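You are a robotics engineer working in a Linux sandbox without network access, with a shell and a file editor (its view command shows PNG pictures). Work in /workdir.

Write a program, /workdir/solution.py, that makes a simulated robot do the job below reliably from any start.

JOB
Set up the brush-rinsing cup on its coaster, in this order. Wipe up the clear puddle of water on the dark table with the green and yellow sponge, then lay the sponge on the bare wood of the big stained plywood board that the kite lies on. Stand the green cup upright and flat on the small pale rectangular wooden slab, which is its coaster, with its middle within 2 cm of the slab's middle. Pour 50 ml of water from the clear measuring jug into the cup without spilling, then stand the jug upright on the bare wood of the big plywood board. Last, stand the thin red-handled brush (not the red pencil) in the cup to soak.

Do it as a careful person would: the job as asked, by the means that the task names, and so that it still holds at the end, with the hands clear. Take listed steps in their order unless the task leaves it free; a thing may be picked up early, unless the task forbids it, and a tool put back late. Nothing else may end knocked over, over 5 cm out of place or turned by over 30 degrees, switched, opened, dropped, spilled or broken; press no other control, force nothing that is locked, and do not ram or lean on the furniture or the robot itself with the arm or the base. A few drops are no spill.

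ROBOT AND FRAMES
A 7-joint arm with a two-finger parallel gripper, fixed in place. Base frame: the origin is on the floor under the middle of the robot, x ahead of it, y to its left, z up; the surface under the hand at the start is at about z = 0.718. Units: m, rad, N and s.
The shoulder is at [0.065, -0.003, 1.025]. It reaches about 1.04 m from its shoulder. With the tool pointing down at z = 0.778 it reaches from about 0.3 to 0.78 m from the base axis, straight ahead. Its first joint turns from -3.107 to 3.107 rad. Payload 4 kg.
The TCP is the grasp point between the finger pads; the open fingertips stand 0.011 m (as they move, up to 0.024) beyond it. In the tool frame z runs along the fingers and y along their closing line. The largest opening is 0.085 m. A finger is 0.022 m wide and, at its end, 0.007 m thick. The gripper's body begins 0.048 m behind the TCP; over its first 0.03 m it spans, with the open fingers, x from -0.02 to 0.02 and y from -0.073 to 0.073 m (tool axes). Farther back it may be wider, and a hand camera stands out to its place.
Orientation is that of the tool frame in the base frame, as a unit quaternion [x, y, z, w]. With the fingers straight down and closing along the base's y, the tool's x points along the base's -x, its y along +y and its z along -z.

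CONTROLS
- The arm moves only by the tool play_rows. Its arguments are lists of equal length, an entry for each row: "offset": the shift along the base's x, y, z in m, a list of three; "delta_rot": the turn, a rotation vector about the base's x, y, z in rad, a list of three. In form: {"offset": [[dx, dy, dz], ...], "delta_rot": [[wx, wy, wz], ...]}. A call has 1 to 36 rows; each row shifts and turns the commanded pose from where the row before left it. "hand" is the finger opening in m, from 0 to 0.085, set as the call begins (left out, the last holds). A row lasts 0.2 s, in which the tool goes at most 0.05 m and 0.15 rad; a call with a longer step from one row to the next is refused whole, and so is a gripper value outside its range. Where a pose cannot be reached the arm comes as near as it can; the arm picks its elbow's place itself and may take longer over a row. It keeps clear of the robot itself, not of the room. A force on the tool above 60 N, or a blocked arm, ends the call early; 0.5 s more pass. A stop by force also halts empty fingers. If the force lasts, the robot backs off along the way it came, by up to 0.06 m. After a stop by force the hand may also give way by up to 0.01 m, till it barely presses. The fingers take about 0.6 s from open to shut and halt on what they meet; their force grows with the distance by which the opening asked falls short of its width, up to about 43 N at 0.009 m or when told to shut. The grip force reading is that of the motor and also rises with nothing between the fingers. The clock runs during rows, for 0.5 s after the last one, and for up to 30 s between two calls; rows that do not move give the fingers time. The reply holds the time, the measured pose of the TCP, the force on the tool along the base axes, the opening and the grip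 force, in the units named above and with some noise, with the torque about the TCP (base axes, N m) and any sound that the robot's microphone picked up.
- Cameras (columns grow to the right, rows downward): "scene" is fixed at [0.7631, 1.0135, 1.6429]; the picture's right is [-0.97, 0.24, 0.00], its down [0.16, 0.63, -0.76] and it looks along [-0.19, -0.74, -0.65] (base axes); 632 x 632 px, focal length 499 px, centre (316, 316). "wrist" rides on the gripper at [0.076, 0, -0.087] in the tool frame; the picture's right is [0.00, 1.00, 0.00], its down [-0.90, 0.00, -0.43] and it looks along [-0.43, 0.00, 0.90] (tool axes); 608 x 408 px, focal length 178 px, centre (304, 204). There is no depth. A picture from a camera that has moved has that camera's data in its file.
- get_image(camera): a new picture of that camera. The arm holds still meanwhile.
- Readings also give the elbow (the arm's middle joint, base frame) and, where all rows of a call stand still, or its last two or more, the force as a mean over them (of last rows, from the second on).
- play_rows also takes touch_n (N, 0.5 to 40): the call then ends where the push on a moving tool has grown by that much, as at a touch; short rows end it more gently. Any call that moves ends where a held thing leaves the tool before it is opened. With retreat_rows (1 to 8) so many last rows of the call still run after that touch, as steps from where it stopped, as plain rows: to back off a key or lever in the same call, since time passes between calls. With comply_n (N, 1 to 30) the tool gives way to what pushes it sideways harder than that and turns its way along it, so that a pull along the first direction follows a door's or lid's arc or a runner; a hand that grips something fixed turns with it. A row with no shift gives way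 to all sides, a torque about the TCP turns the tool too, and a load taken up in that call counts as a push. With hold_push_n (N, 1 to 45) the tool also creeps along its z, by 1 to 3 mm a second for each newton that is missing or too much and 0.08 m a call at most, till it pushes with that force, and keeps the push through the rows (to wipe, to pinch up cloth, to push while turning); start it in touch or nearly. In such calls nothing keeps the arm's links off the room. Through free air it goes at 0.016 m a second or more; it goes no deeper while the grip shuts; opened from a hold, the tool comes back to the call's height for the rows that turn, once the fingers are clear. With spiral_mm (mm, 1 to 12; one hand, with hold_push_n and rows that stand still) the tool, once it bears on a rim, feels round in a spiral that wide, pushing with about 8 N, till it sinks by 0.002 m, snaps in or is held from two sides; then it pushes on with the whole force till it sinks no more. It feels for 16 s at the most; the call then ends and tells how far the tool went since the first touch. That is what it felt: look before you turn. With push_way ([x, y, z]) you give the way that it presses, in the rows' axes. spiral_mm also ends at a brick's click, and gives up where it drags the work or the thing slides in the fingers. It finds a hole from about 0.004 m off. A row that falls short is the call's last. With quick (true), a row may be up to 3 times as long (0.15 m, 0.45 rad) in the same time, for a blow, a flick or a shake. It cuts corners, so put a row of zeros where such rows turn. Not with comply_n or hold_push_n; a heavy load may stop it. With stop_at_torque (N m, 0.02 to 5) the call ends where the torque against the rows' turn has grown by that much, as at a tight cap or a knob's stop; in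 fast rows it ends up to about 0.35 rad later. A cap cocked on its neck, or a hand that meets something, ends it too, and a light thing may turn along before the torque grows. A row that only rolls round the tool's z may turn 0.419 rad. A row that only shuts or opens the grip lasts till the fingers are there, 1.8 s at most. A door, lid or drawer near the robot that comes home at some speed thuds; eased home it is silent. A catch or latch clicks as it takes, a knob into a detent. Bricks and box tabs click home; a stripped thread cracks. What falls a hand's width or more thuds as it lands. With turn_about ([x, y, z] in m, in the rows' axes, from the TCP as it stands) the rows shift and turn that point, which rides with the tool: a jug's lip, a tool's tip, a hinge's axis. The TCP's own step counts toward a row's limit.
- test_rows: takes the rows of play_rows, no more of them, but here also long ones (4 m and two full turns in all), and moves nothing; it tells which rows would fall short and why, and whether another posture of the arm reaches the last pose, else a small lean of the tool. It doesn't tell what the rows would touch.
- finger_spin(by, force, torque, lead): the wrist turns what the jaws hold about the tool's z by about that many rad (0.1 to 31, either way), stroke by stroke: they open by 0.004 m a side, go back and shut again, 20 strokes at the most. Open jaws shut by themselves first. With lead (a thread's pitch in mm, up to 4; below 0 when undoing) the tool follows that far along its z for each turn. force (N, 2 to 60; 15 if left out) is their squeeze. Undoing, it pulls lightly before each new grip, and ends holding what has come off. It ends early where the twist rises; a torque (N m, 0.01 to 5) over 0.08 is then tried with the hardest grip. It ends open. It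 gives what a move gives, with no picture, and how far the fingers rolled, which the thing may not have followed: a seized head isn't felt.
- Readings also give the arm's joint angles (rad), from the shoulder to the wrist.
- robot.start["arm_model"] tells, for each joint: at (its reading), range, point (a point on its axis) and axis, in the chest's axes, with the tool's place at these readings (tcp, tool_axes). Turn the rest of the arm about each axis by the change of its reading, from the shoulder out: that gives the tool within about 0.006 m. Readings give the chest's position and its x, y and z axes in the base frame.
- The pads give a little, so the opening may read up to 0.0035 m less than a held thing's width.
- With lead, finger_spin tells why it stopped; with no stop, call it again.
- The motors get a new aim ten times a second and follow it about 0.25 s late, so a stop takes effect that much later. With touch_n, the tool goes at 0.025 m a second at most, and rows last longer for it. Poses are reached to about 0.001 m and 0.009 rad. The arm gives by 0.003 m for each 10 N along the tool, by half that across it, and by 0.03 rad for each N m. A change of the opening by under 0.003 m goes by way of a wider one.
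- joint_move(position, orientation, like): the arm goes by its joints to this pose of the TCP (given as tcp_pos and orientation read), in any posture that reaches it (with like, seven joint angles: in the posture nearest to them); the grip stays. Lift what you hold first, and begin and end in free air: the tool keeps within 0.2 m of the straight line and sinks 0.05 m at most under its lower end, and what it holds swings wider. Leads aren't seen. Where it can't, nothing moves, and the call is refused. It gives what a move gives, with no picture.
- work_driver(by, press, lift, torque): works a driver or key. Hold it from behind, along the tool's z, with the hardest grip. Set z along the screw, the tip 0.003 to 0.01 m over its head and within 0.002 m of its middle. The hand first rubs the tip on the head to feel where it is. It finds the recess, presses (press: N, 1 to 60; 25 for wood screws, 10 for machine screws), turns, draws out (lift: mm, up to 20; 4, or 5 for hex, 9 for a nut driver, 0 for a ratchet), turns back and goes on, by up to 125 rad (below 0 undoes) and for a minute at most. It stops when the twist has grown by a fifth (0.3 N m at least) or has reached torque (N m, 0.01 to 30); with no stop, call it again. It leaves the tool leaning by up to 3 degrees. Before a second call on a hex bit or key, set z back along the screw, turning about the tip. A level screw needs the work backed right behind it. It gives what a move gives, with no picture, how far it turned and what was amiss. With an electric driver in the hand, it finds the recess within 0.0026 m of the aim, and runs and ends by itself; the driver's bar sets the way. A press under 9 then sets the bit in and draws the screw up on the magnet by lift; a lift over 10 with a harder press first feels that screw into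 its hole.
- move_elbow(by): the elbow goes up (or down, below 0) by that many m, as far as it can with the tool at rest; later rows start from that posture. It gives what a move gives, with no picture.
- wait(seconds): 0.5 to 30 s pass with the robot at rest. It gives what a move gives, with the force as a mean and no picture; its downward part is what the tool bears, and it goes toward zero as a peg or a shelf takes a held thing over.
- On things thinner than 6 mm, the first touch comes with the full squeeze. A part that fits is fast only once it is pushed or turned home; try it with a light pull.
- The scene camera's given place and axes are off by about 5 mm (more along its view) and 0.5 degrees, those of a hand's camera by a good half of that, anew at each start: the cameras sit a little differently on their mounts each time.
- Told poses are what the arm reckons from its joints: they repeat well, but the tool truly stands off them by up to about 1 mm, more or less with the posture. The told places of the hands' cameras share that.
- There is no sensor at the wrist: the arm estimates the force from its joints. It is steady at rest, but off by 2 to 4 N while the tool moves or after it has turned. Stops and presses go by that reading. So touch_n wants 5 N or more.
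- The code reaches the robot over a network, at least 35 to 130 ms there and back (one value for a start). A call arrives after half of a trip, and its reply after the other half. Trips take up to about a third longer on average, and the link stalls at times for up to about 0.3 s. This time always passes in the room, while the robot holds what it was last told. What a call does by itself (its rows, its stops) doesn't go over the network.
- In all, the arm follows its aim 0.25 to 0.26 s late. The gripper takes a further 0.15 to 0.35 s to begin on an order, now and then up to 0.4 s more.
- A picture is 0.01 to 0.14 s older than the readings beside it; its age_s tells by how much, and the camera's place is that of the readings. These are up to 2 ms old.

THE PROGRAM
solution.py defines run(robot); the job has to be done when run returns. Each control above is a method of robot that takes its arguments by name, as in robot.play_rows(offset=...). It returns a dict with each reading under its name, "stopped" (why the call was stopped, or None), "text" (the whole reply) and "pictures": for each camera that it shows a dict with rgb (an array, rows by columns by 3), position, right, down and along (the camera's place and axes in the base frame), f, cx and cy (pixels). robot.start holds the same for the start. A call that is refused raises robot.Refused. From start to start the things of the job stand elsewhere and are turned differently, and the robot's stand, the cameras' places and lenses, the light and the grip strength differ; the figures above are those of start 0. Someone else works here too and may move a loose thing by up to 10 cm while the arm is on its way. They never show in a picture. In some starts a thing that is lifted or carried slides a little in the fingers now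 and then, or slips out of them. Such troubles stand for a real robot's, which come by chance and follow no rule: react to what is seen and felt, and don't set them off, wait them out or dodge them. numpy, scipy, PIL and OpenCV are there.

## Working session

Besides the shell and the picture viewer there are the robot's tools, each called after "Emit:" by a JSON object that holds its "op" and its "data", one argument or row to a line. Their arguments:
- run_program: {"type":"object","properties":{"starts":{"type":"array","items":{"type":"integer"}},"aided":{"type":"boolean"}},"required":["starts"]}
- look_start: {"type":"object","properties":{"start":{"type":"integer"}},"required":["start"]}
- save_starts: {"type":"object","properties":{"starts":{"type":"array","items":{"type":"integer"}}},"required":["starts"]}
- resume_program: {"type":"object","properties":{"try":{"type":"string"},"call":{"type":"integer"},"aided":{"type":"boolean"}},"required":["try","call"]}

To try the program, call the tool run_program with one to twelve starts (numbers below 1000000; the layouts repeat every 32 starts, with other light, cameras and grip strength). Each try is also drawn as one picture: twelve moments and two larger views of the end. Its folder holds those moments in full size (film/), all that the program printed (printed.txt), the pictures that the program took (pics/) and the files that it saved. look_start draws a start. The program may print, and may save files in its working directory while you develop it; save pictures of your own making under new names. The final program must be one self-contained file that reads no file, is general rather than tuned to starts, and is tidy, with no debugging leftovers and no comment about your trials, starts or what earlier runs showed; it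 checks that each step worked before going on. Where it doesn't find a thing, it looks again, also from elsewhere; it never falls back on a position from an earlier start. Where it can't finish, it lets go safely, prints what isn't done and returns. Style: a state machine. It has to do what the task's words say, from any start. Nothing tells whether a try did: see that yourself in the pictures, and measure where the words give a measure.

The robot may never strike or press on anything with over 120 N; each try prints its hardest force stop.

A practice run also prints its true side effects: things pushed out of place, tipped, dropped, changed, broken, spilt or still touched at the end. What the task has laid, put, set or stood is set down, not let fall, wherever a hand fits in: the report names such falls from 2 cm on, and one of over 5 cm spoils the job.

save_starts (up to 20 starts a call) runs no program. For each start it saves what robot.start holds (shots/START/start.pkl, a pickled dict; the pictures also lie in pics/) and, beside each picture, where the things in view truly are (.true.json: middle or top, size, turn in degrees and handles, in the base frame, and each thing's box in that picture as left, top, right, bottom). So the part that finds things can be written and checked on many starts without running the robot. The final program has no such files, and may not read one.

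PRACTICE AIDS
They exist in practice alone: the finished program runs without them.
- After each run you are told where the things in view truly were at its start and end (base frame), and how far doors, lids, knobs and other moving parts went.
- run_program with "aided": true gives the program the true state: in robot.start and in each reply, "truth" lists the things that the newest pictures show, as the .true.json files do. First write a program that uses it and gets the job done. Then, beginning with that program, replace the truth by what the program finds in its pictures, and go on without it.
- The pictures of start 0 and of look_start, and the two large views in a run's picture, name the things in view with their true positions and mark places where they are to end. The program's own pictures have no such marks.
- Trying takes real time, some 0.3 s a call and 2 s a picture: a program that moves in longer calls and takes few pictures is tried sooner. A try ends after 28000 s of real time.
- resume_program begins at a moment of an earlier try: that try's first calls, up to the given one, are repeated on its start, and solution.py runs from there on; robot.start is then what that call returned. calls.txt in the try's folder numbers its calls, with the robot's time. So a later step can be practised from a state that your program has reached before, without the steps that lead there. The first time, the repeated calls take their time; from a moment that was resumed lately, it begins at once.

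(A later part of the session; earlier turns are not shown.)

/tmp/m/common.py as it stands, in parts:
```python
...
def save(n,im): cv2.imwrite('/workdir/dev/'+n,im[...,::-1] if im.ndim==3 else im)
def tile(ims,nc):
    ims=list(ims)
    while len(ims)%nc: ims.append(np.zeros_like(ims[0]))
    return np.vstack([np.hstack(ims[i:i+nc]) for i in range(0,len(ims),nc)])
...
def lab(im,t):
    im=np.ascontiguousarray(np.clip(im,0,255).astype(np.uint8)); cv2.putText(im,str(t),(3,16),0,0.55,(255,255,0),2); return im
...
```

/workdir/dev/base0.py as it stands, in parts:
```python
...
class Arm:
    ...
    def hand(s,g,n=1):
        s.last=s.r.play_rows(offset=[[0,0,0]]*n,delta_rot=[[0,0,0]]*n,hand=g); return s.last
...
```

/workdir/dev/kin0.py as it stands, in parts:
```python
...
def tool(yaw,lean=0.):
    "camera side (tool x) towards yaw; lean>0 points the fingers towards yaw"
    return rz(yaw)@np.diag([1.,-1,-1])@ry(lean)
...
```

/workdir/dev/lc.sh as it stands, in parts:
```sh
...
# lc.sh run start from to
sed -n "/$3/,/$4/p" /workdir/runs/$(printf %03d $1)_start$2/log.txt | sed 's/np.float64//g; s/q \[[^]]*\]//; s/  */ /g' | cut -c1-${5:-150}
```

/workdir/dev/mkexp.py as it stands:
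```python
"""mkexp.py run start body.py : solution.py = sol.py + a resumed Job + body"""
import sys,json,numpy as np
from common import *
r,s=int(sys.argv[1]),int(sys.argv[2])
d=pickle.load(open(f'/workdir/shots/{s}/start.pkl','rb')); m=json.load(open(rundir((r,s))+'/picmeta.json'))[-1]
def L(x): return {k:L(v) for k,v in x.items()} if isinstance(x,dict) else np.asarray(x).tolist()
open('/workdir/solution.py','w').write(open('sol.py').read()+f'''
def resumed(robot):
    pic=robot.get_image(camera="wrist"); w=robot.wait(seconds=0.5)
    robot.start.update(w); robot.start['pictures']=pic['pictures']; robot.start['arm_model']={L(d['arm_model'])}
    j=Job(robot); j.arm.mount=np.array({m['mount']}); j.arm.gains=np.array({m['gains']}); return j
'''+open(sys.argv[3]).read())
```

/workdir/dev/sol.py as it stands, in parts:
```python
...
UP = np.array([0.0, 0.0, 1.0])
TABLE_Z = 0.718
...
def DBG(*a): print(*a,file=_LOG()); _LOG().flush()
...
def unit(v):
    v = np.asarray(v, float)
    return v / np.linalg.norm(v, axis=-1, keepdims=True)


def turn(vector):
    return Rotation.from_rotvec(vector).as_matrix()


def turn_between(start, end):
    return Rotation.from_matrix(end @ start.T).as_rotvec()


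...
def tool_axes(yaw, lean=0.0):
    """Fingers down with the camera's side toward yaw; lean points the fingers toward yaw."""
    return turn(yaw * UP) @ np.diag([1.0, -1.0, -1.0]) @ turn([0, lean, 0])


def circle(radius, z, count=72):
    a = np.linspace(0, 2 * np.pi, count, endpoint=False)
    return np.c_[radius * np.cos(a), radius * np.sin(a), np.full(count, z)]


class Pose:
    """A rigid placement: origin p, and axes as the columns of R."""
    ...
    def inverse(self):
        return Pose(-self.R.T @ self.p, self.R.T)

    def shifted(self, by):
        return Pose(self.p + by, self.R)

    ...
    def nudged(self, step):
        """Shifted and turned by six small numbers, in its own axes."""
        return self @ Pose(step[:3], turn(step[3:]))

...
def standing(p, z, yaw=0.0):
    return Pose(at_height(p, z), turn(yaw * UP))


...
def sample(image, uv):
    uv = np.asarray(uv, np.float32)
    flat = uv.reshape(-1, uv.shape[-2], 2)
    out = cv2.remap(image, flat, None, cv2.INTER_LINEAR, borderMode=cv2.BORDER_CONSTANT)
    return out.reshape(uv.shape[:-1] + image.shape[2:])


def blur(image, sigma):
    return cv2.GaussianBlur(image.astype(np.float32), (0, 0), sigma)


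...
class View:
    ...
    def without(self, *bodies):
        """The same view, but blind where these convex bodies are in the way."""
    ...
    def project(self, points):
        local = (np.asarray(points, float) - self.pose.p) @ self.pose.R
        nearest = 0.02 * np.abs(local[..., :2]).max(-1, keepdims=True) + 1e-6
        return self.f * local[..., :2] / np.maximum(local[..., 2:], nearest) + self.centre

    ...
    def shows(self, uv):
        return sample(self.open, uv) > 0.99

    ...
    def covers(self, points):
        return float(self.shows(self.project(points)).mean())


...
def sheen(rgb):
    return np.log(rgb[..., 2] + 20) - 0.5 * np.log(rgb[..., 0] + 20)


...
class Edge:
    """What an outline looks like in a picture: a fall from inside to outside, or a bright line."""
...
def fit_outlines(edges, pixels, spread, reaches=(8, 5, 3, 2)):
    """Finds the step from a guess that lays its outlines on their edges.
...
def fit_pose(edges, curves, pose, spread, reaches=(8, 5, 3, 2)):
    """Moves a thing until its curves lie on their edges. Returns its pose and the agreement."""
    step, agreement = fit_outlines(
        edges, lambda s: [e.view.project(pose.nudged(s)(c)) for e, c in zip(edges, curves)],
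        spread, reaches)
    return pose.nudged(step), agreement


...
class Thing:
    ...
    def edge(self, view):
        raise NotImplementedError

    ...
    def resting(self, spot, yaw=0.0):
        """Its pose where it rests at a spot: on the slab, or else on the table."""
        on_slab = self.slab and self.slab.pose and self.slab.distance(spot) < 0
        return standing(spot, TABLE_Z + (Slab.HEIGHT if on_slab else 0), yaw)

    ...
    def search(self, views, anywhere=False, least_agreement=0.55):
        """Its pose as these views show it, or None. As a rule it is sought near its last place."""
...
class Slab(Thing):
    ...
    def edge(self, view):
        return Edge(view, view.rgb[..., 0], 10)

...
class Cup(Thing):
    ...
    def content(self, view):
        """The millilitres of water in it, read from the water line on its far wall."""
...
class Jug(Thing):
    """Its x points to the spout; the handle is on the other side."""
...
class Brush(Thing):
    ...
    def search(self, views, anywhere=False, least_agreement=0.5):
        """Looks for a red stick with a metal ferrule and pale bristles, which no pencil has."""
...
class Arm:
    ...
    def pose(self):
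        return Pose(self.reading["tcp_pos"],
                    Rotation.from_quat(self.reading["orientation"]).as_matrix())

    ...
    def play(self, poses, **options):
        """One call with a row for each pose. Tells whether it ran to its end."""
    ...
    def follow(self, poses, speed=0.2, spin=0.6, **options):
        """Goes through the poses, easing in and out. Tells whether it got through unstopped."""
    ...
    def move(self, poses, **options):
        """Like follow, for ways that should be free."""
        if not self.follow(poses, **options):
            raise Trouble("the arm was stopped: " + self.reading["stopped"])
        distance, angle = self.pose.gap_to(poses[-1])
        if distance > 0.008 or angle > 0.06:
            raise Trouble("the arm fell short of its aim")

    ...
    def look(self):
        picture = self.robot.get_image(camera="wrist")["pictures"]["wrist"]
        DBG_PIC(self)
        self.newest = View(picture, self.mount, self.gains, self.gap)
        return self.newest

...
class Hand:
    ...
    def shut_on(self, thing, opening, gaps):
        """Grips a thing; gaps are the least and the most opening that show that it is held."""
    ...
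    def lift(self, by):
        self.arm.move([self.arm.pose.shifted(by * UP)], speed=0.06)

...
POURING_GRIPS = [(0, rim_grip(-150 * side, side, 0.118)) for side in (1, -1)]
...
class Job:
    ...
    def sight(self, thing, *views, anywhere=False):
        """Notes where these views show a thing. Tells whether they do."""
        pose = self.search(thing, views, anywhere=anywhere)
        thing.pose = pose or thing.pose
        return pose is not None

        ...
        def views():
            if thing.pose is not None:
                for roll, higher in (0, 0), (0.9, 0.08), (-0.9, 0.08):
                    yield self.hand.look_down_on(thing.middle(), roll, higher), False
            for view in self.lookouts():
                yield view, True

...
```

View /workdir/dev/a.png

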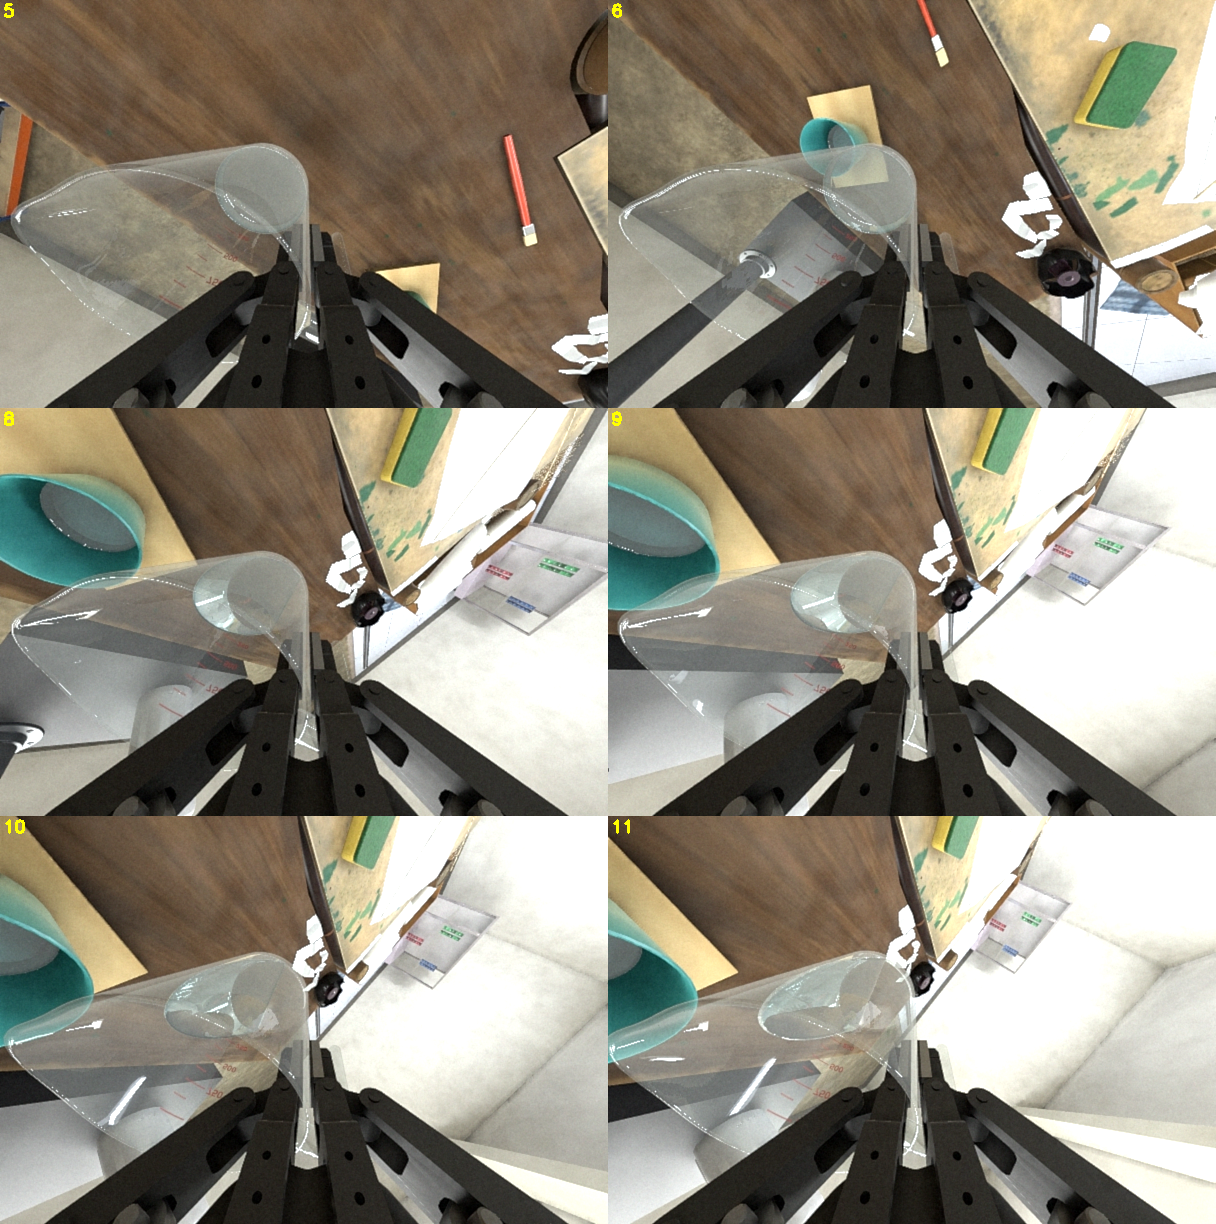

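```bash
cd /workdir/dev; cat > t7.py <<'E'
from common import *
from sol import *
V=views((15,11)); ims=[]
hold=POURING_GRIPS[0][1].inverse()
for i in (5,8,13):
    v=V[i]
    for g in POURING_GRIPS:
        h=g[1].inverse()
        if h(Jug.LIP)[1]<0: hold=h
    c=(slice(120,380),slice(0,350))
    im=cv2.resize(v.rgb[c]*1.2,None,fx=2,fy=2,interpolation=cv2.INTER_CUBIC)
    im=lab(im,i)
    for p in np.vstack([v.project((v.tool@hold)(Jug.RIM)),v.project((v.tool@hold)(circle(Jug.FOOT,0,30)))]): cv2.circle(im,tuple(np.round((p+.5-[0,120])*2-.5).astype(int).tolist()),1,(255,0,0),-1)
    L=sheen(v.rgb); r=(blur(L,1)-blur(L,2))[c]
    ims+=[im,lab(np.dstack([cv2.resize(128+r*4000,None,fx=2,fy=2)]*3),'')]
save('a.png',tile(ims,2)[:1560])
E
python t7.py
```

```text
(no output)
```

View /workdir/dev/a.png

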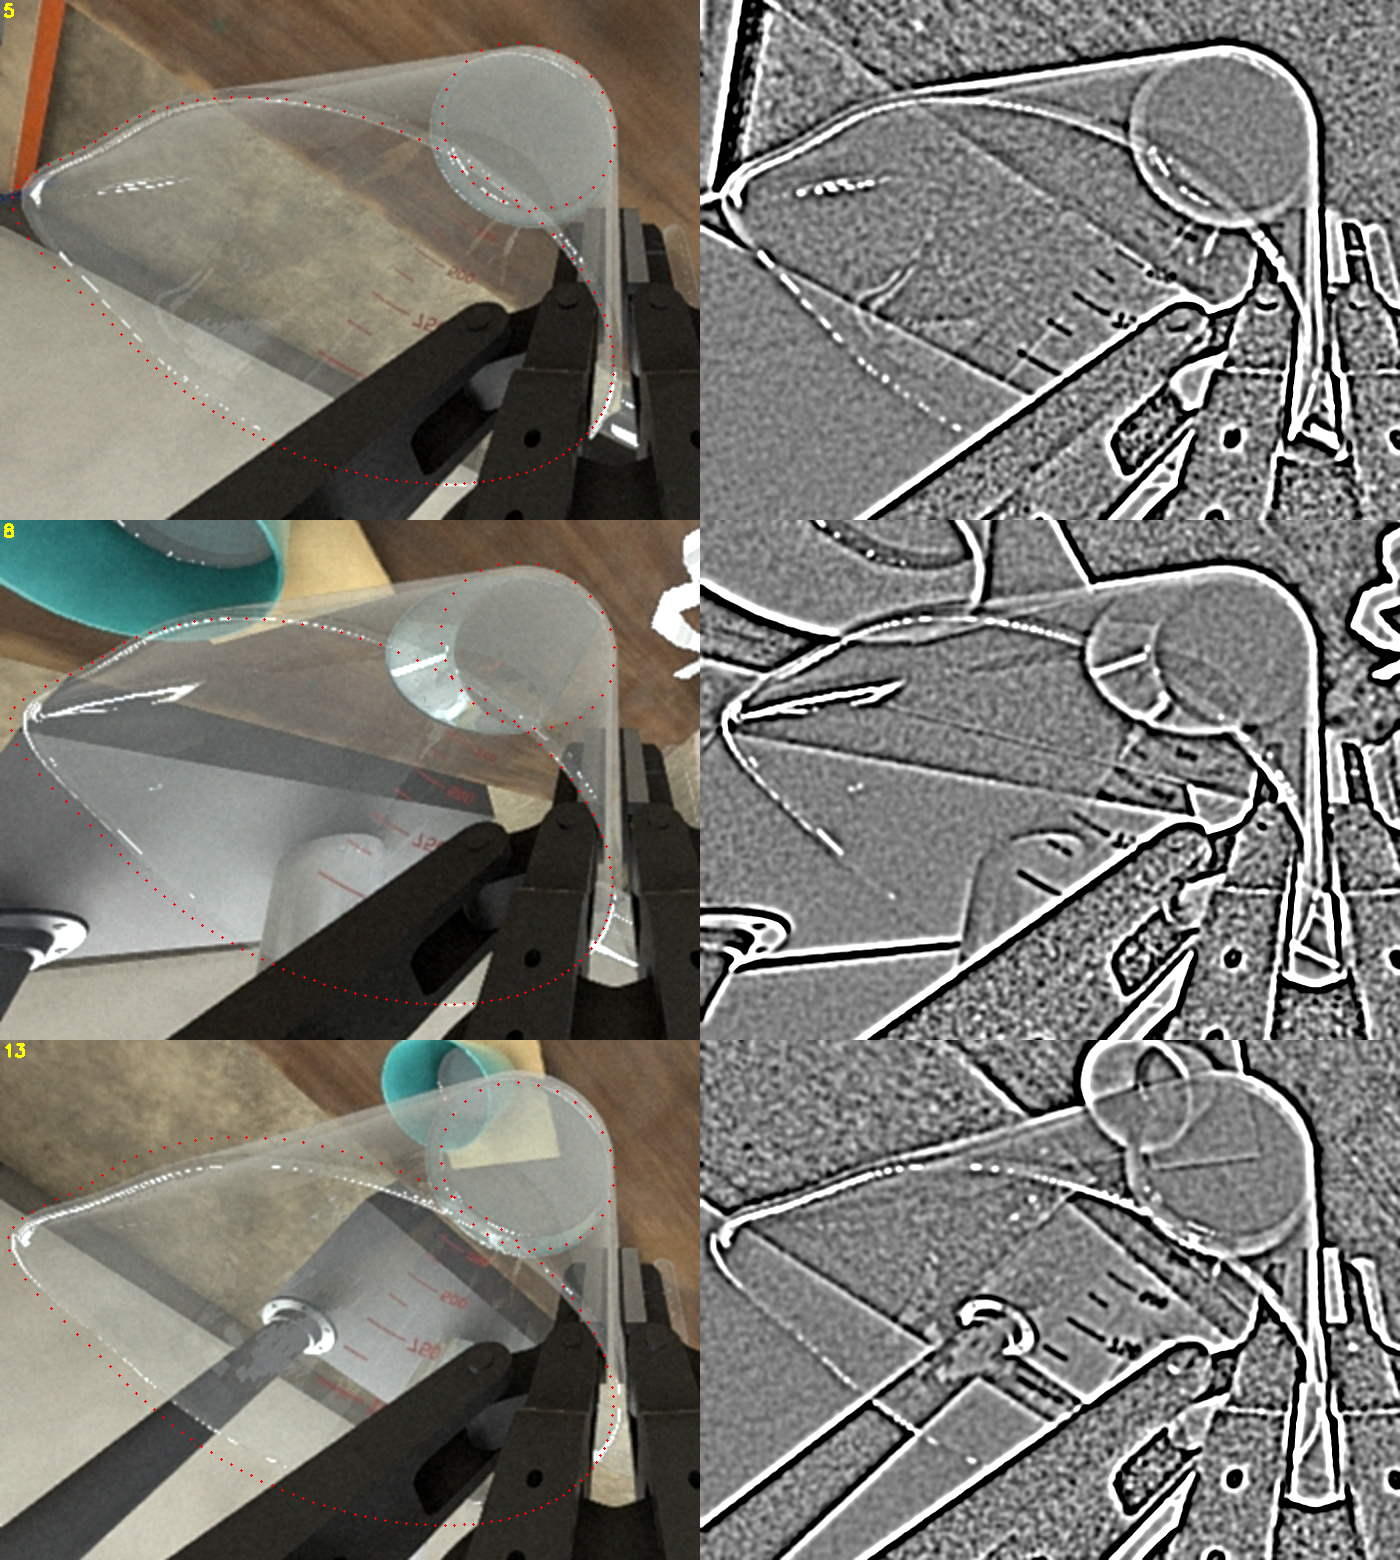

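```bash
cd /workdir/dev; cat > t5.py <<'E'
from common import *
import sol,time
from sol import *
RINGS=[Jug.RIM*[.985,.985,1], circle(0.051,0.003,60)]
def in_hand(self, view, tool, pose):
    layer = sheen(view.rgb)
    ridges = np.clip((blur(layer, 1.2) - blur(layer, 3)) / 0.015, -1, 1) * view.open
    hold = tool.inverse() @ pose
    rings = [hold(ring) for ring in RINGS]
    def scores(steps):
        points = np.vstack(rings) @ turn(steps[:, 3:]).transpose(0, 2, 1) + steps[:, None, :3]
        uv = view.project(tool(points))
        return sample(ridges, uv).sum(1) / (view.shows(uv).sum(1) + 1)
    steps = np.array(list(itertools.product((-0.004, 0, 0.004), [0], np.arange(-0.004, 0.03, 0.002), [0],
                                            np.arange(-0.2, 0.21, 0.025), np.arange(-0.15, 0.16, 0.025))))
    edges, fits = [self.edge(view)] * 2, []
    for start in steps[np.argsort(-scores(steps))[:4]]:
        fits.append(start + fit_outlines(edges, lambda s: [view.project(tool.nudged(start + s)(ring)) for ring in rings],
                     [0.002, 0.0005, 0.002, 0.01, 0.02, 0.02], (5, 3, 2))[0])
    S=scores(np.array(fits))
    return S.max(), fits[S.argmax()], tool.nudged(fits[S.argmax()])@hold
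V=views((15,11))
for g in POURING_GRIPS:
    h=g[1].inverse()
    if h(Jug.LIP)[1]<0: hold=h
for i in list(range(4,16))+[0,1]:
    v=V[i]; t0=time.time(); s,st,p=in_hand(Jug(),v,v.tool,v.tool@hold); t0=time.time()-t0
    e=[np.linalg.norm(in_hand(Jug(),v,v.tool,v.tool.nudged(n)@hold)[2](Jug.LIP)-p(Jug.LIP)) for n in ([0,0,-.013,0,.05,0],[.002,0,-.021,0,0,.03])]
    print(i,round(s,2),(st[:3]*1e3).round(1),np.degrees(st[3:]).round(1),np.round(np.array(e)*1e3,1),round(t0,2))
E
python t5.py
```

```text
4 0.81 [-0.   1.1 -0.7] [ 0.2 -0.6  0.4] [20.9 15.9] 0.48
5 0.78 [0.6 0.5 0. ] [-0.6 -0.5 -0.6] [0.1 0.2] 0.32
6 0.64 [ 1.3  0.6 -0.2] [-0.7 -0.5 -1.3] [0.7 0.1] 0.44
7 0.64 [-0.2  0.5  0.5] [-0.6 -0.5  0.3] [0.2 0.2] 0.32
8 0.62 [0.5 0.1 0.6] [-0.8 -0.6 -0.4] [0.  1.8] 0.31
9 0.5 [4.4 1.6 1.2] [ 0.1 -0.6 -5. ] [16.6  0.3] 0.3
10 0.52 [3.2 1.1 0.4] [-0.6  3.6 -5.1] [0.  1.5] 0.31
11 0.49 [-1.2 -0.5  2.8] [ 1.4  4.4 -2. ] [ 3.3 35.1] 0.32
12 0.53 [-3.5  1.   2.4] [0.6 4.2 1.8] [1.3 1.6] 0.32
13 0.53 [ 1.9 -0.6  2.8] [-0.3  1.9 -5.1] [13.  9.] 0.45
14 0.79 [-5.4  0.9  3.6] [0.9 4.4 4. ] [ 0.  17.2] 0.3
15 0.77 [-5.4  1.1  2.4] [0.7 4.4 4.2] [18.2 19.6] 0.37
0 0.18 [-4.2  0.1 -3.1] [ 0.6 -9.8  4. ] [10.7 25.1] 0.34
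1 0.18 [ 0.  -0.1  5.5] [ 0.6 11.4 13. ] [22.6 12.8] 0.36
```

```bash
cd /workdir/dev; cat > t5.py <<'E'
from common import *
import sol,time,sys
from sol import *
R=Jug.RIM*[.985,.985,1]
RINGS=np.vstack([R[::2],R[range(-6,7)],R[range(-2,3)], circle(0.051,0.003,24)])
def in_hand(self, view, tool, pose, seed=0):
    layer = sheen(view.rgb)
    ridges = np.clip((blur(layer, 1.2) - blur(layer, 3)) / 0.02, 0, 1) * view.open
    hold = tool.inverse() @ pose
    def misfit(steps):
        points = hold(RINGS) @ turn(steps[3:].T).transpose(0, 2, 1) + steps[:3].T[:, None]
        uv = view.project(tool(points))
        return -sample(ridges, uv).sum(1) / (view.shows(uv).sum(1) + 1)
    r=optimize.differential_evolution(misfit,[(-.008,.008),(-.0015,.0015),(-.005,.03),(-.03,.03),(-.2,.2),(-.15,.15)],popsize=POP,maxiter=IT,strategy=ST,recombination=.9,mutation=MU,tol=0.003,seed=seed,vectorized=True,updating='deferred',polish=False)
    return -r.fun, r.x, tool.nudged(r.x)@hold
V=views((15,11))
for g in POURING_GRIPS:
    h=g[1].inverse()
    if h(Jug.LIP)[1]<0: hold=h
for POP,IT,ST,MU in [(60,60,'best1bin',(.5,1)),(40,100,'randtobest1bin',(.4,.9)),(40,120,'rand1bin',(.3,.6))]:
  print(POP,IT,ST); E=[]
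  for i in list(range(4,16))+[0,1]:
    v=V[i]; t0=time.time(); s,st,p=in_hand(Jug(),v,v.tool,v.tool@hold); t0=time.time()-t0
    e=[np.linalg.norm(in_hand(Jug(),v,v.tool,v.tool.nudged(n)@hold)[2](Jug.LIP)-p(Jug.LIP)) for n in ([0,0,-.013,0,.05,0],[.002,0,-.021,0,0,.03])]
    E+=e
    if ST=='rand1bin': print(i,round(s,2),(st[:3]*1e3).round(1),np.degrees(st[3:]).round(1),(v.tool.inverse()(p(Jug.LIP))*1e3).round())
  print(np.round(np.array(E)*1e3).astype(int),round(t0,2))
E
python t5.py
```

```text
60 60 best1bin
[ 0  0  5  4 23 39 24 37  3  3  6  4  5  3  0 11 18 18 19 31 13 13 20 14
  3 40 10  2] 0.41
40 100 randtobest1bin
[ 0  0  2 16  2 26  1 37  0  0  6  6  3  0 11  0 24 21  0 29 17  0  0 11
  8 36 22  7] 0.26
40 120 rand1bin
4 0.88 [0.2 0.3 0.9] [ 0.8 -0.6  0.1] [  36. -118.  -20.]
5 0.9 [1.4 0.9 0.5] [-0.3 -0.5 -1.3] [  34. -119.  -18.]
6 0.85 [-1.5 -1.4  3.8] [1.  0.2 1.2] [  36. -119.  -18.]
7 0.83 [-0.5  0.1  1.5] [-0.  -0.3  0.5] [  36. -118.  -18.]
8 0.81 [-0.3  0.4  0.3] [-0.2 -1.3  0.4] [  36. -118.  -18.]
9 0.77 [ 5.4 -0.9  0.1] [-0.9 -2.1 -2.8] [  35. -122.  -17.]
10 0.79 [-2.6 -1.   0.7] [-0.4  4.3  3.1] [  37. -118.  -21.]
11 0.76 [-2.3 -0.9 -0.8] [-0.5  3.8  1.9] [  35. -119.  -22.]
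12 0.71 [ 4.1 -0.9  1.3] [-0.5  2.4 -2.5] [  33. -121.  -19.]
13 0.8 [-5.3 -0.4  5.5] [1.7 5.  4.3] [  37. -116.  -21.]
14 0.91 [-5.2 -0.1  4.6] [1.1 4.1 3.7] [  36. -116.  -20.]
15 0.84 [-6.7  0.5  3.5] [1.1 4.5 5.2] [  37. -114.  -22.]
0 0.51 [ 2.6  0.8 -1.4] [-0.3 10.7 -0.2] [  33. -118.  -27.]
1 0.57 [ 2.5 -0.4  8.2] [1.5 7.6 4. ] [  43. -116.  -20.]
[ 0  0  0  1  1 21  0  1  0  1  0  0  0  0  0  0 24 24 19 36 13 20 14 14
 10 23 19  0] 0.49
```

```bash
cd /workdir/dev; cat > x1.py <<'E'
def run(robot):
    j=resumed(robot); arm,hand,jug=j.arm,j.hand,j.jug
    g=arm.pose; p=g@Pose([-0.087, 0, 0.133], tool_axes(0, 0.75)).inverse(); jug.pose=standing(p.p,TABLE_Z,p.yaw)
    for lean,z,x in [(.75,.112,-.0575),(.6,.108,-.0575),(.45,.105,-.0575),(.45,.118,-.058),(.3,.102,-.0575),(.45,.105,-.061)]:
        grip=Pose([x,0,z],tool_axes(0,lean))@Pose([-.011,0,-.024])
        DBG('== grip',lean,z,x,grip.p.round(4))
        g=jug.pose@grip; arm.move([g@Pose([0,0,-.02])],speed=.03,spin=.3); arm.move([g],speed=.03)
        hand.shut_on(jug,0.0,(0.016,0.027)); hand.lift(0.03); jug.in_hand(arm.look(),arm.pose,arm.pose@hand.hold)
        arm.play([g.shifted(.045*UP),g.shifted(.03*UP)]*3); jug.in_hand(arm.look(),arm.pose,arm.pose@hand.hold)
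        arm.follow([g.shifted(.001*UP)],speed=.02,touch_n=14); arm.grip(.05); hand.held=None; arm.move([g@Pose([0,0,-.025])],speed=.03)
        j.sight(jug,arm.look())
E
python mkexp.py 13 11 x1.py
```

```text
(no output)
```

Emit:
{"op": "resume_program", "data": {
  "try": "013_start11",
  "call": 103
}}

```text
start 11: the program ran to its end; ended at 273 s after 68 calls; force stops 0; side effects: none; picture: runs/016_start11/film.png
truly, at the start (base frame, m): sponge middle [0.377, -0.066, 0.734]; plywood work board top [0.91, -0.03, 0.72], turned -90.0 degrees; rinse cup middle [0.32, 0.4, 0.761], turned -90.0 degrees; dye sample board middle [0.339, 0.213, 0.722], turned 148.0 degrees; measuring jug middle [0.357, 0.522, 0.79], turned -1.0 degrees; glue brush middle [0.553, 0.279, 0.721], turned -102.0 degrees
truly, at the end (base frame, m): sponge middle [0.699, 0.005, 0.736]; plywood work board top [0.91, -0.03, 0.72], turned -90.0 degrees; rinse cup middle [0.339, 0.212, 0.77], turned -89.0 degrees; dye sample board middle [0.339, 0.213, 0.722], turned 148.0 degrees; measuring jug middle [0.354, 0.495, 0.79], turned -75.0 degrees; glue brush middle [0.553, 0.279, 0.721], turned -102.0 degrees; bamboo paper folder middle [0.57, 0.645, 0.721], turned 3.0 degrees; thread spool middle [0.485, 0.72, 0.739], turned -90.0 degrees; clothes peg middle [0.495, 0.79, 0.723], turned -70.0 degrees; pencil middle [0.63, 0.74, 0.722], turned -2.0 degrees; clothes peg middle [0.57, 0.8, 0.723], turned -20.0 degrees
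```

```bash
cd /workdir/dev; grep "==\|in hand\|hand': 0.0}" ../runs/016_start11/log.txt | sed 's/np.float64//g; s/  */ /g' | cut -c1-115;  python -c "
from common import *
V=views((16,11)); n=len(V); print(n)
save('a.png',tile([lab(V[i].rgb[:,100:508]*1.2,i) for i in (1,4,7)],3))"
```

```text
== grip 0.75 0.112 -0.0575 [-0.0819 0. 0.1221]
 . 3 185.0 [0.3655, 0.4416, 0.8394] F [2.3, 1.1, -1.0] g 0.0216 19.4 q [0.1, 0.9, -0.8, 1.9, -0.3, 0.3, 1.5] {'hand
jug in hand 0.88 [-0.6 0.8 -2. ] [ 0.52 -7.25 -0.57]
jug in hand 0.91 [-0.5 0.8 -1.6] [ 0.68 -7.03 -0.62]
== grip 0.6 0.108 -0.0575 [-0.0801 0. 0.1216]
 . 14 200.3 [0.3681, 0.441, 0.8389] F [0.8, -0.4, 0.8] g 0.0211 20.0 q [0.2, 0.8, -0.7, 1.8, -0.2, 0.4, 1.3] {'hand
jug in hand 0.82 [-1.5 3. -1.1] [ 0.46 -8.84 -1.23]
jug in hand 0.82 [-1.2 2.9 -1.2] [ 0.54 -9.04 -0.85]
== grip 0.45 0.105 -0.0575 [-0.0778 0. 0.1218]
 . 25 216.1 [0.3708, 0.4402, 0.8397] F [-2.0, -2.5, -0.8] g 0.0211 19.3 q [0.4, 0.7, -0.5, 1.7, -0.1, 0.5, 1.2] {'h
jug in hand 0.84 [-1.2 3.3 -0.2] [ 1.31 -8.12 -1.89]
jug in hand 0.83 [-1.4 1.7 -1. ] [ 0.99 -9.22 -0.27]
== grip 0.45 0.118 -0.058 [-0.0783 0. 0.1348]
 . 36 231.5 [0.3708, 0.4388, 0.8531] F [0.5, -0.8, 0.3] g 0.0216 20.0 q [0.4, 0.7, -0.5, 1.7, -0.1, 0.5, 1.2] {'han
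jug in hand 0.87 [ 1.3 0.3 -1. ] [ 0.57 -2.56 -0.03]
jug in hand 0.94 [ 0.8 0.9 -0.2] [ 0.99 -5.68 -0.48]
== grip 0.3 0.102 -0.0575 [-0.0751 0. 0.1217]
 . 47 247.3 [0.3699, 0.4387, 0.8391] F [-1.7, 0.5, -0.2] g 0.0216 20.2 q [0.6, 0.7, -0.4, 1.7, -0.0, 0.6, 1.0] {'ha
jug in hand 0.82 [-0.2 0.8 -2.1] [ 0.86 -6.26 0.4 ]
jug in hand 0.86 [-1. 1. 1.1] [ 0.94 -11.83 0.11]
== grip 0.45 0.105 -0.061 [-0.0813 0. 0.1218]
 . 58 263.1 [0.3702, 0.4339, 0.8395] F [0.7, 1.6, 0.0] g 0.0211 19.7 q [0.4, 0.7, -0.5, 1.8, -0.1, 0.5, 1.2] {'hand
jug in hand 0.87 [-1.2 1.3 0.3] [ 1.42 -9.78 -0.46]
jug in hand 0.84 [-2.1 1.2 0.4] [ 1.35 -13.19 -0.29]
18
```

View /workdir/dev/a.png

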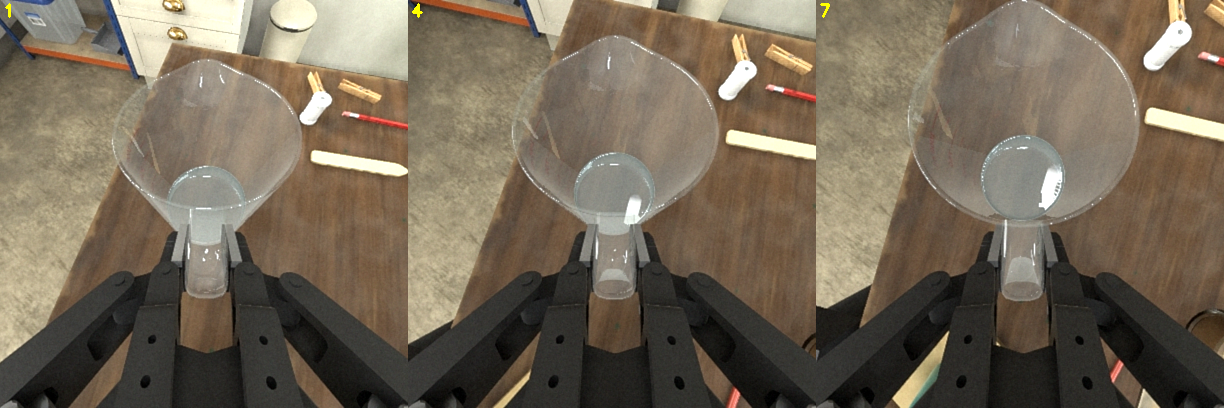

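```bash
cd /workdir/dev; cat > t5.py <<'E'
from common import *
import sol,time,sys
from sol import *
RINGS=[Jug.RIM*[.985,.985,1], circle(0.051,0.003,40)]
def in_hand(self, view, tool, pose):
    edge, hold = Edge(view, sheen(view.rgb), CON, line=True), tool.inverse() @ pose
    layer = sheen(view.rgb)
    ridges = np.clip((blur(layer, 1.2) - blur(layer, 3)) / 0.03, -.3, 1) * view.open
    fits=[]
    for swing, slide in itertools.product((0, 5, -5), np.arange(0,.028,.006)):
        moved = tool.nudged([0, 0, slide, 0, np.radians(swing), 0])
        curves=[hold(r) for r in RINGS]
        moved, ag = fit_pose([edge]*2, curves, moved, PLAY, RE)
        uv=view.project(moved(np.vstack(curves)))
        fits.append((sample(ridges,uv).sum()/view.shows(uv).sum(), moved, ag[0]/view.covers(moved(curves[0]))))
    fits.sort(key=lambda f:-f[0]); s,m,a=fits[0]
    second=max([f[0] for f in fits if abs((f[1].p-m.p)@tool.R[:,2])>.007]+[0])
    return s, np.r_[(m.p-tool.p)@tool.R,turn_between(tool.R,m.R)@tool.R], m@hold, second,a
V=views((15,11))
for g in POURING_GRIPS:
    h=g[1].inverse()
    if h(Jug.LIP)[1]<0: hold=h
for k,(CON,PLAY,RE) in enumerate([(.01,[.003,.0005,.003,.005,.05,.05],(12,12,8,5,3,2)),(.02,[.003,.0005,.003,.005,.05,.05],(12,12,8,5,3,2)),(.01,[.001,.0002,.001,.002,.015,.015],(12,12,8,5,3,2)),(.015,[.0005,.0001,.001,.001,.01,.01],(16,12,8,5,3,2))]):
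  E=[]; M=[]; Lp=[]
  for i in list(range(4,16))+[0,1]:
    v=V[i]; t0=time.time(); s,st,p,s2,a=in_hand(Jug(),v,v.tool,v.tool@hold); t0=time.time()-t0
    if i>1: E+=[np.linalg.norm(in_hand(Jug(),v,v.tool,v.tool.nudged(n)@v.tool.inverse()@p)[2](Jug.LIP)-p(Jug.LIP)) for n in ([0,0,-.013,0,.05,0],[.002,0,-.021,0,0,.03])]
    M.append(f'{s:.2f}/{s2:.2f}/{a:.2f}'); Lp.append(f'{st[2]*1e3:.0f},{np.degrees(st[4]):.1f},{np.degrees(st[5]):.1f}')
  print(CON,PLAY,np.round(np.array(E)*1e3).astype(int),round(t0,2)); print(' ',*M); print(' ',*Lp)
E
python t5.py
```

```text
0.01 [0.003, 0.0005, 0.003, 0.005, 0.05, 0.05] [0 1 0 0 1 1 0 0 3 2 0 5 2 0 6 0 0 0 0 0 0 0 0 0] 1.3
  0.77/0.47/0.79 0.73/0.45/0.72 0.65/0.47/0.66 0.65/0.41/0.65 0.61/0.39/0.58 0.48/0.42/0.47 0.47/0.34/0.60 0.47/0.38/0.62 0.57/0.37/0.58 0.67/0.44/0.74 0.78/0.48/0.79 0.74/0.45/0.79 0.22/0.20/0.23 0.27/0.26/0.52
  -1,-0.6,0.4 -0,-0.6,-0.5 0,-0.3,-0.9 1,-0.3,0.1 0,-0.7,0.4 -1,-1.8,-6.6 -1,2.4,-5.2 2,4.4,2.0 3,4.5,3.8 3,4.4,3.6 3,4.3,4.1 2,4.4,4.3 11,6.6,-4.9 1,6.5,-0.3
0.02 [0.003, 0.0005, 0.003, 0.005, 0.05, 0.05] [ 0  0  0  0  0  0  0  0  3  3  2  6  8  6 13 32  0  0  0  0  0  0  0  0] 1.18
  0.77/0.47/0.74 0.72/0.44/0.67 0.65/0.46/0.55 0.66/0.42/0.65 0.59/0.42/0.42 0.49/0.42/0.21 0.47/0.39/0.36 0.42/0.41/0.49 0.58/0.39/0.51 0.66/0.45/0.67 0.78/0.51/0.70 0.66/0.43/0.65 0.23/0.22/0.30 0.22/0.22/0.32
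  -1,-0.6,0.3 -0,-0.6,-0.4 0,-0.3,-0.8 0,-0.5,0.4 0,-0.6,2.4 1,-0.5,-5.0 -1,2.5,-4.9 1,3.3,-3.9 3,4.5,3.8 3,4.5,4.2 3,4.4,4.2 1,4.2,4.2 10,15.4,-1.2 12,7.1,2.8
0.01 [0.001, 0.0002, 0.001, 0.002, 0.015, 0.015] [0 0 0 0 1 1 0 0 0 2 0 6 2 0 6 0 0 0 0 0 0 0 0 0] 1.1
  0.77/0.47/0.81 0.75/0.45/0.70 0.65/0.47/0.65 0.65/0.42/0.65 0.59/0.38/0.51 0.48/0.47/0.47 0.47/0.35/0.60 0.47/0.40/0.66 0.56/0.38/0.59 0.67/0.43/0.74 0.78/0.41/0.81 0.74/0.47/0.74 0.22/0.21/0.27 0.27/0.26/0.52
  -1,-0.6,0.3 -0,-0.5,-0.5 0,-0.3,-0.8 1,-0.3,0.1 0,-0.7,0.3 -1,-1.8,-6.6 -1,2.4,-5.2 2,4.4,1.4 3,4.5,3.7 3,4.4,3.5 3,4.3,4.1 2,4.3,4.2 -1,9.2,-8.6 -1,5.6,-1.5
0.015 [0.0005, 0.0001, 0.001, 0.001, 0.01, 0.01] [0 0 0 0 1 1 0 0 0 2 0 9 1 1 5 1 1 1 0 0 0 0 0 0] 1.11
  0.76/0.47/0.82 0.73/0.45/0.68 0.64/0.46/0.60 0.65/0.43/0.63 0.59/0.38/0.51 0.49/0.43/0.27 0.51/0.36/0.41 0.45/0.42/0.50 0.55/0.37/0.49 0.66/0.40/0.70 0.78/0.42/0.79 0.67/0.41/0.63 0.28/0.23/0.22 0.26/0.24/0.36
  -1,-0.6,0.3 -0,-0.6,-0.5 0,-0.3,-0.8 1,-0.3,0.2 0,-0.8,-0.0 2,-0.6,-6.7 1,3.9,-3.4 -1,4.5,1.0 4,4.7,7.2 3,4.4,3.9 3,4.4,4.2 1,4.2,4.0 16,13.6,-3.6 2,6.3,0.2
```

```bash
cd /workdir/dev; cat > t6.py <<'E'
from common import *
import sol
from sol import *
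V=views((15,11)); slab=Slab(); slab.pose=standing([.339,.213],TABLE_Z,np.radians(58)); cup=Cup(slab); cup.pose=cup.resting([.339,.212])
for i in (7,8,12):
    cup.pose=cup.search([V[i]]); print(i,cup.content(V[i]))
v=V[7]; cam=v.tool.inverse()@v.told; grip=POURING_GRIPS[0][1]; cup.pose=Pose([0,0,0])
for t in (15,20,25,30):
  for back in (.012,.03,.05):
    row=[]
    for h in (.07,.09,.11,.13,.15):
        R=turn([0,np.radians(t),0]); J=Pose(np.array([-back,0,Cup.HEIGHT+h])-R@Jug.LIP,R); v.pose=J@grip@cam
        w=v.without(J(Jug.shape)); c=v.pose.p; far=-unit([c[0],c[1],0])*.033
        s=np.linalg.norm(v.project(far+[0,0,.03])-v.project(far+[0,0,.031]))
        row.append(f'{w.covers(circle(.04,Cup.HEIGHT)):.2f} {np.degrees(np.arctan2(np.hypot(*c[:2])+.033,c[2]-.03)):.0f}d {s:.2f}px {1e3*cKDTree(cup.surface).query(J(Jug.surface))[0].min():.0f}mm')
    print(t,back,' | '.join(row))
E
python t6.py | sed 's/np.float64//g'
```

```text
cup ((0.91), [0.3397, 0.2114, 0.727], (0.0), True) ((0.9), [0.3397, 0.2114, 0.727], (0.0), True)
level [[0.8875, 0.0233], [0.9525, 0.0232], [0.9676, 0.0232]]
7 64.19209769182625
cup ((0.82), [0.3394, 0.212, 0.727], (0.0), True) ((0.82), [0.3394, 0.2121, 0.727], (0.0), True)
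level [[0.8935, 0.0226], [0.9463, 0.0226], [0.9737, 0.0226]]
8 62.16567116576623
cup ((0.79), [0.339, 0.212, 0.727], (0.0), True) ((0.81), [0.339, 0.212, 0.727], (0.0), True)
level [[0.8932, 0.0227], [0.9464, 0.0226], [0.9735, 0.0227]]
12 62.24825842349795
15 0.012 0.58 38d 0.74px 7mm | 0.60 35d 0.62px 13mm | 0.62 33d 0.52px 19mm | 0.68 31d 0.45px 25mm | 0.71 29d 0.39px 31mm
15 0.03 0.54 40d 0.88px 24mm | 0.72 37d 0.73px 30mm | 0.75 35d 0.61px 36mm | 0.81 33d 0.52px 42mm | 0.88 31d 0.45px 48mm
15 0.05 0.49 42d 1.07px 43mm | 0.68 40d 0.88px 49mm | 1.00 37d 0.74px 55mm | 1.00 35d 0.63px 61mm | 1.00 33d 0.54px 67mm
20 0.012 0.62 36d 0.73px 13mm | 0.65 34d 0.61px 21mm | 0.69 32d 0.52px 29mm | 0.75 30d 0.45px 36mm | 0.82 28d 0.39px 44mm
20 0.03 0.46 38d 0.89px 30mm | 0.69 36d 0.74px 37mm | 0.82 34d 0.62px 45mm | 0.96 32d 0.53px 53mm | 1.00 30d 0.46px 61mm
20 0.05 0.49 41d 1.13px 48mm | 0.65 38d 0.92px 56mm | 0.81 36d 0.77px 64mm | 1.00 34d 0.65px 72mm | 1.00 32d 0.56px 79mm
25 0.012 0.50 35d 0.72px 20mm | 0.71 33d 0.61px 29mm | 0.76 30d 0.52px 38mm | 0.85 29d 0.45px 48mm | 1.00 27d 0.39px 57mm
25 0.03 0.42 37d 0.90px 36mm | 0.57 34d 0.75px 45mm | 0.92 32d 0.63px 54mm | 1.00 30d 0.54px 63mm | 1.00 29d 0.47px 73mm
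25 0.05 0.47 39d 1.18px 53mm | 0.57 37d 0.97px 63mm | 0.65 34d 0.81px 72mm | 0.76 32d 0.68px 81mm | 1.00 31d 0.58px 91mm
30 0.012 0.43 34d 0.71px 26mm | 0.61 31d 0.60px 37mm | 0.85 29d 0.52px 48mm | 1.00 28d 0.45px 59mm | 1.00 26d 0.39px 69mm
30 0.03 0.40 35d 0.91px 41mm | 0.58 33d 0.76px 52mm | 0.74 31d 0.64px 63mm | 0.85 29d 0.55px 74mm | 1.00 28d 0.48px 85mm
30 0.05 0.40 38d 1.24px 58mm | 0.49 35d 1.02px 69mm | 0.56 33d 0.84px 80mm | 0.62 31d 0.71px 91mm | 0.71 29d 0.61px 101mm
```

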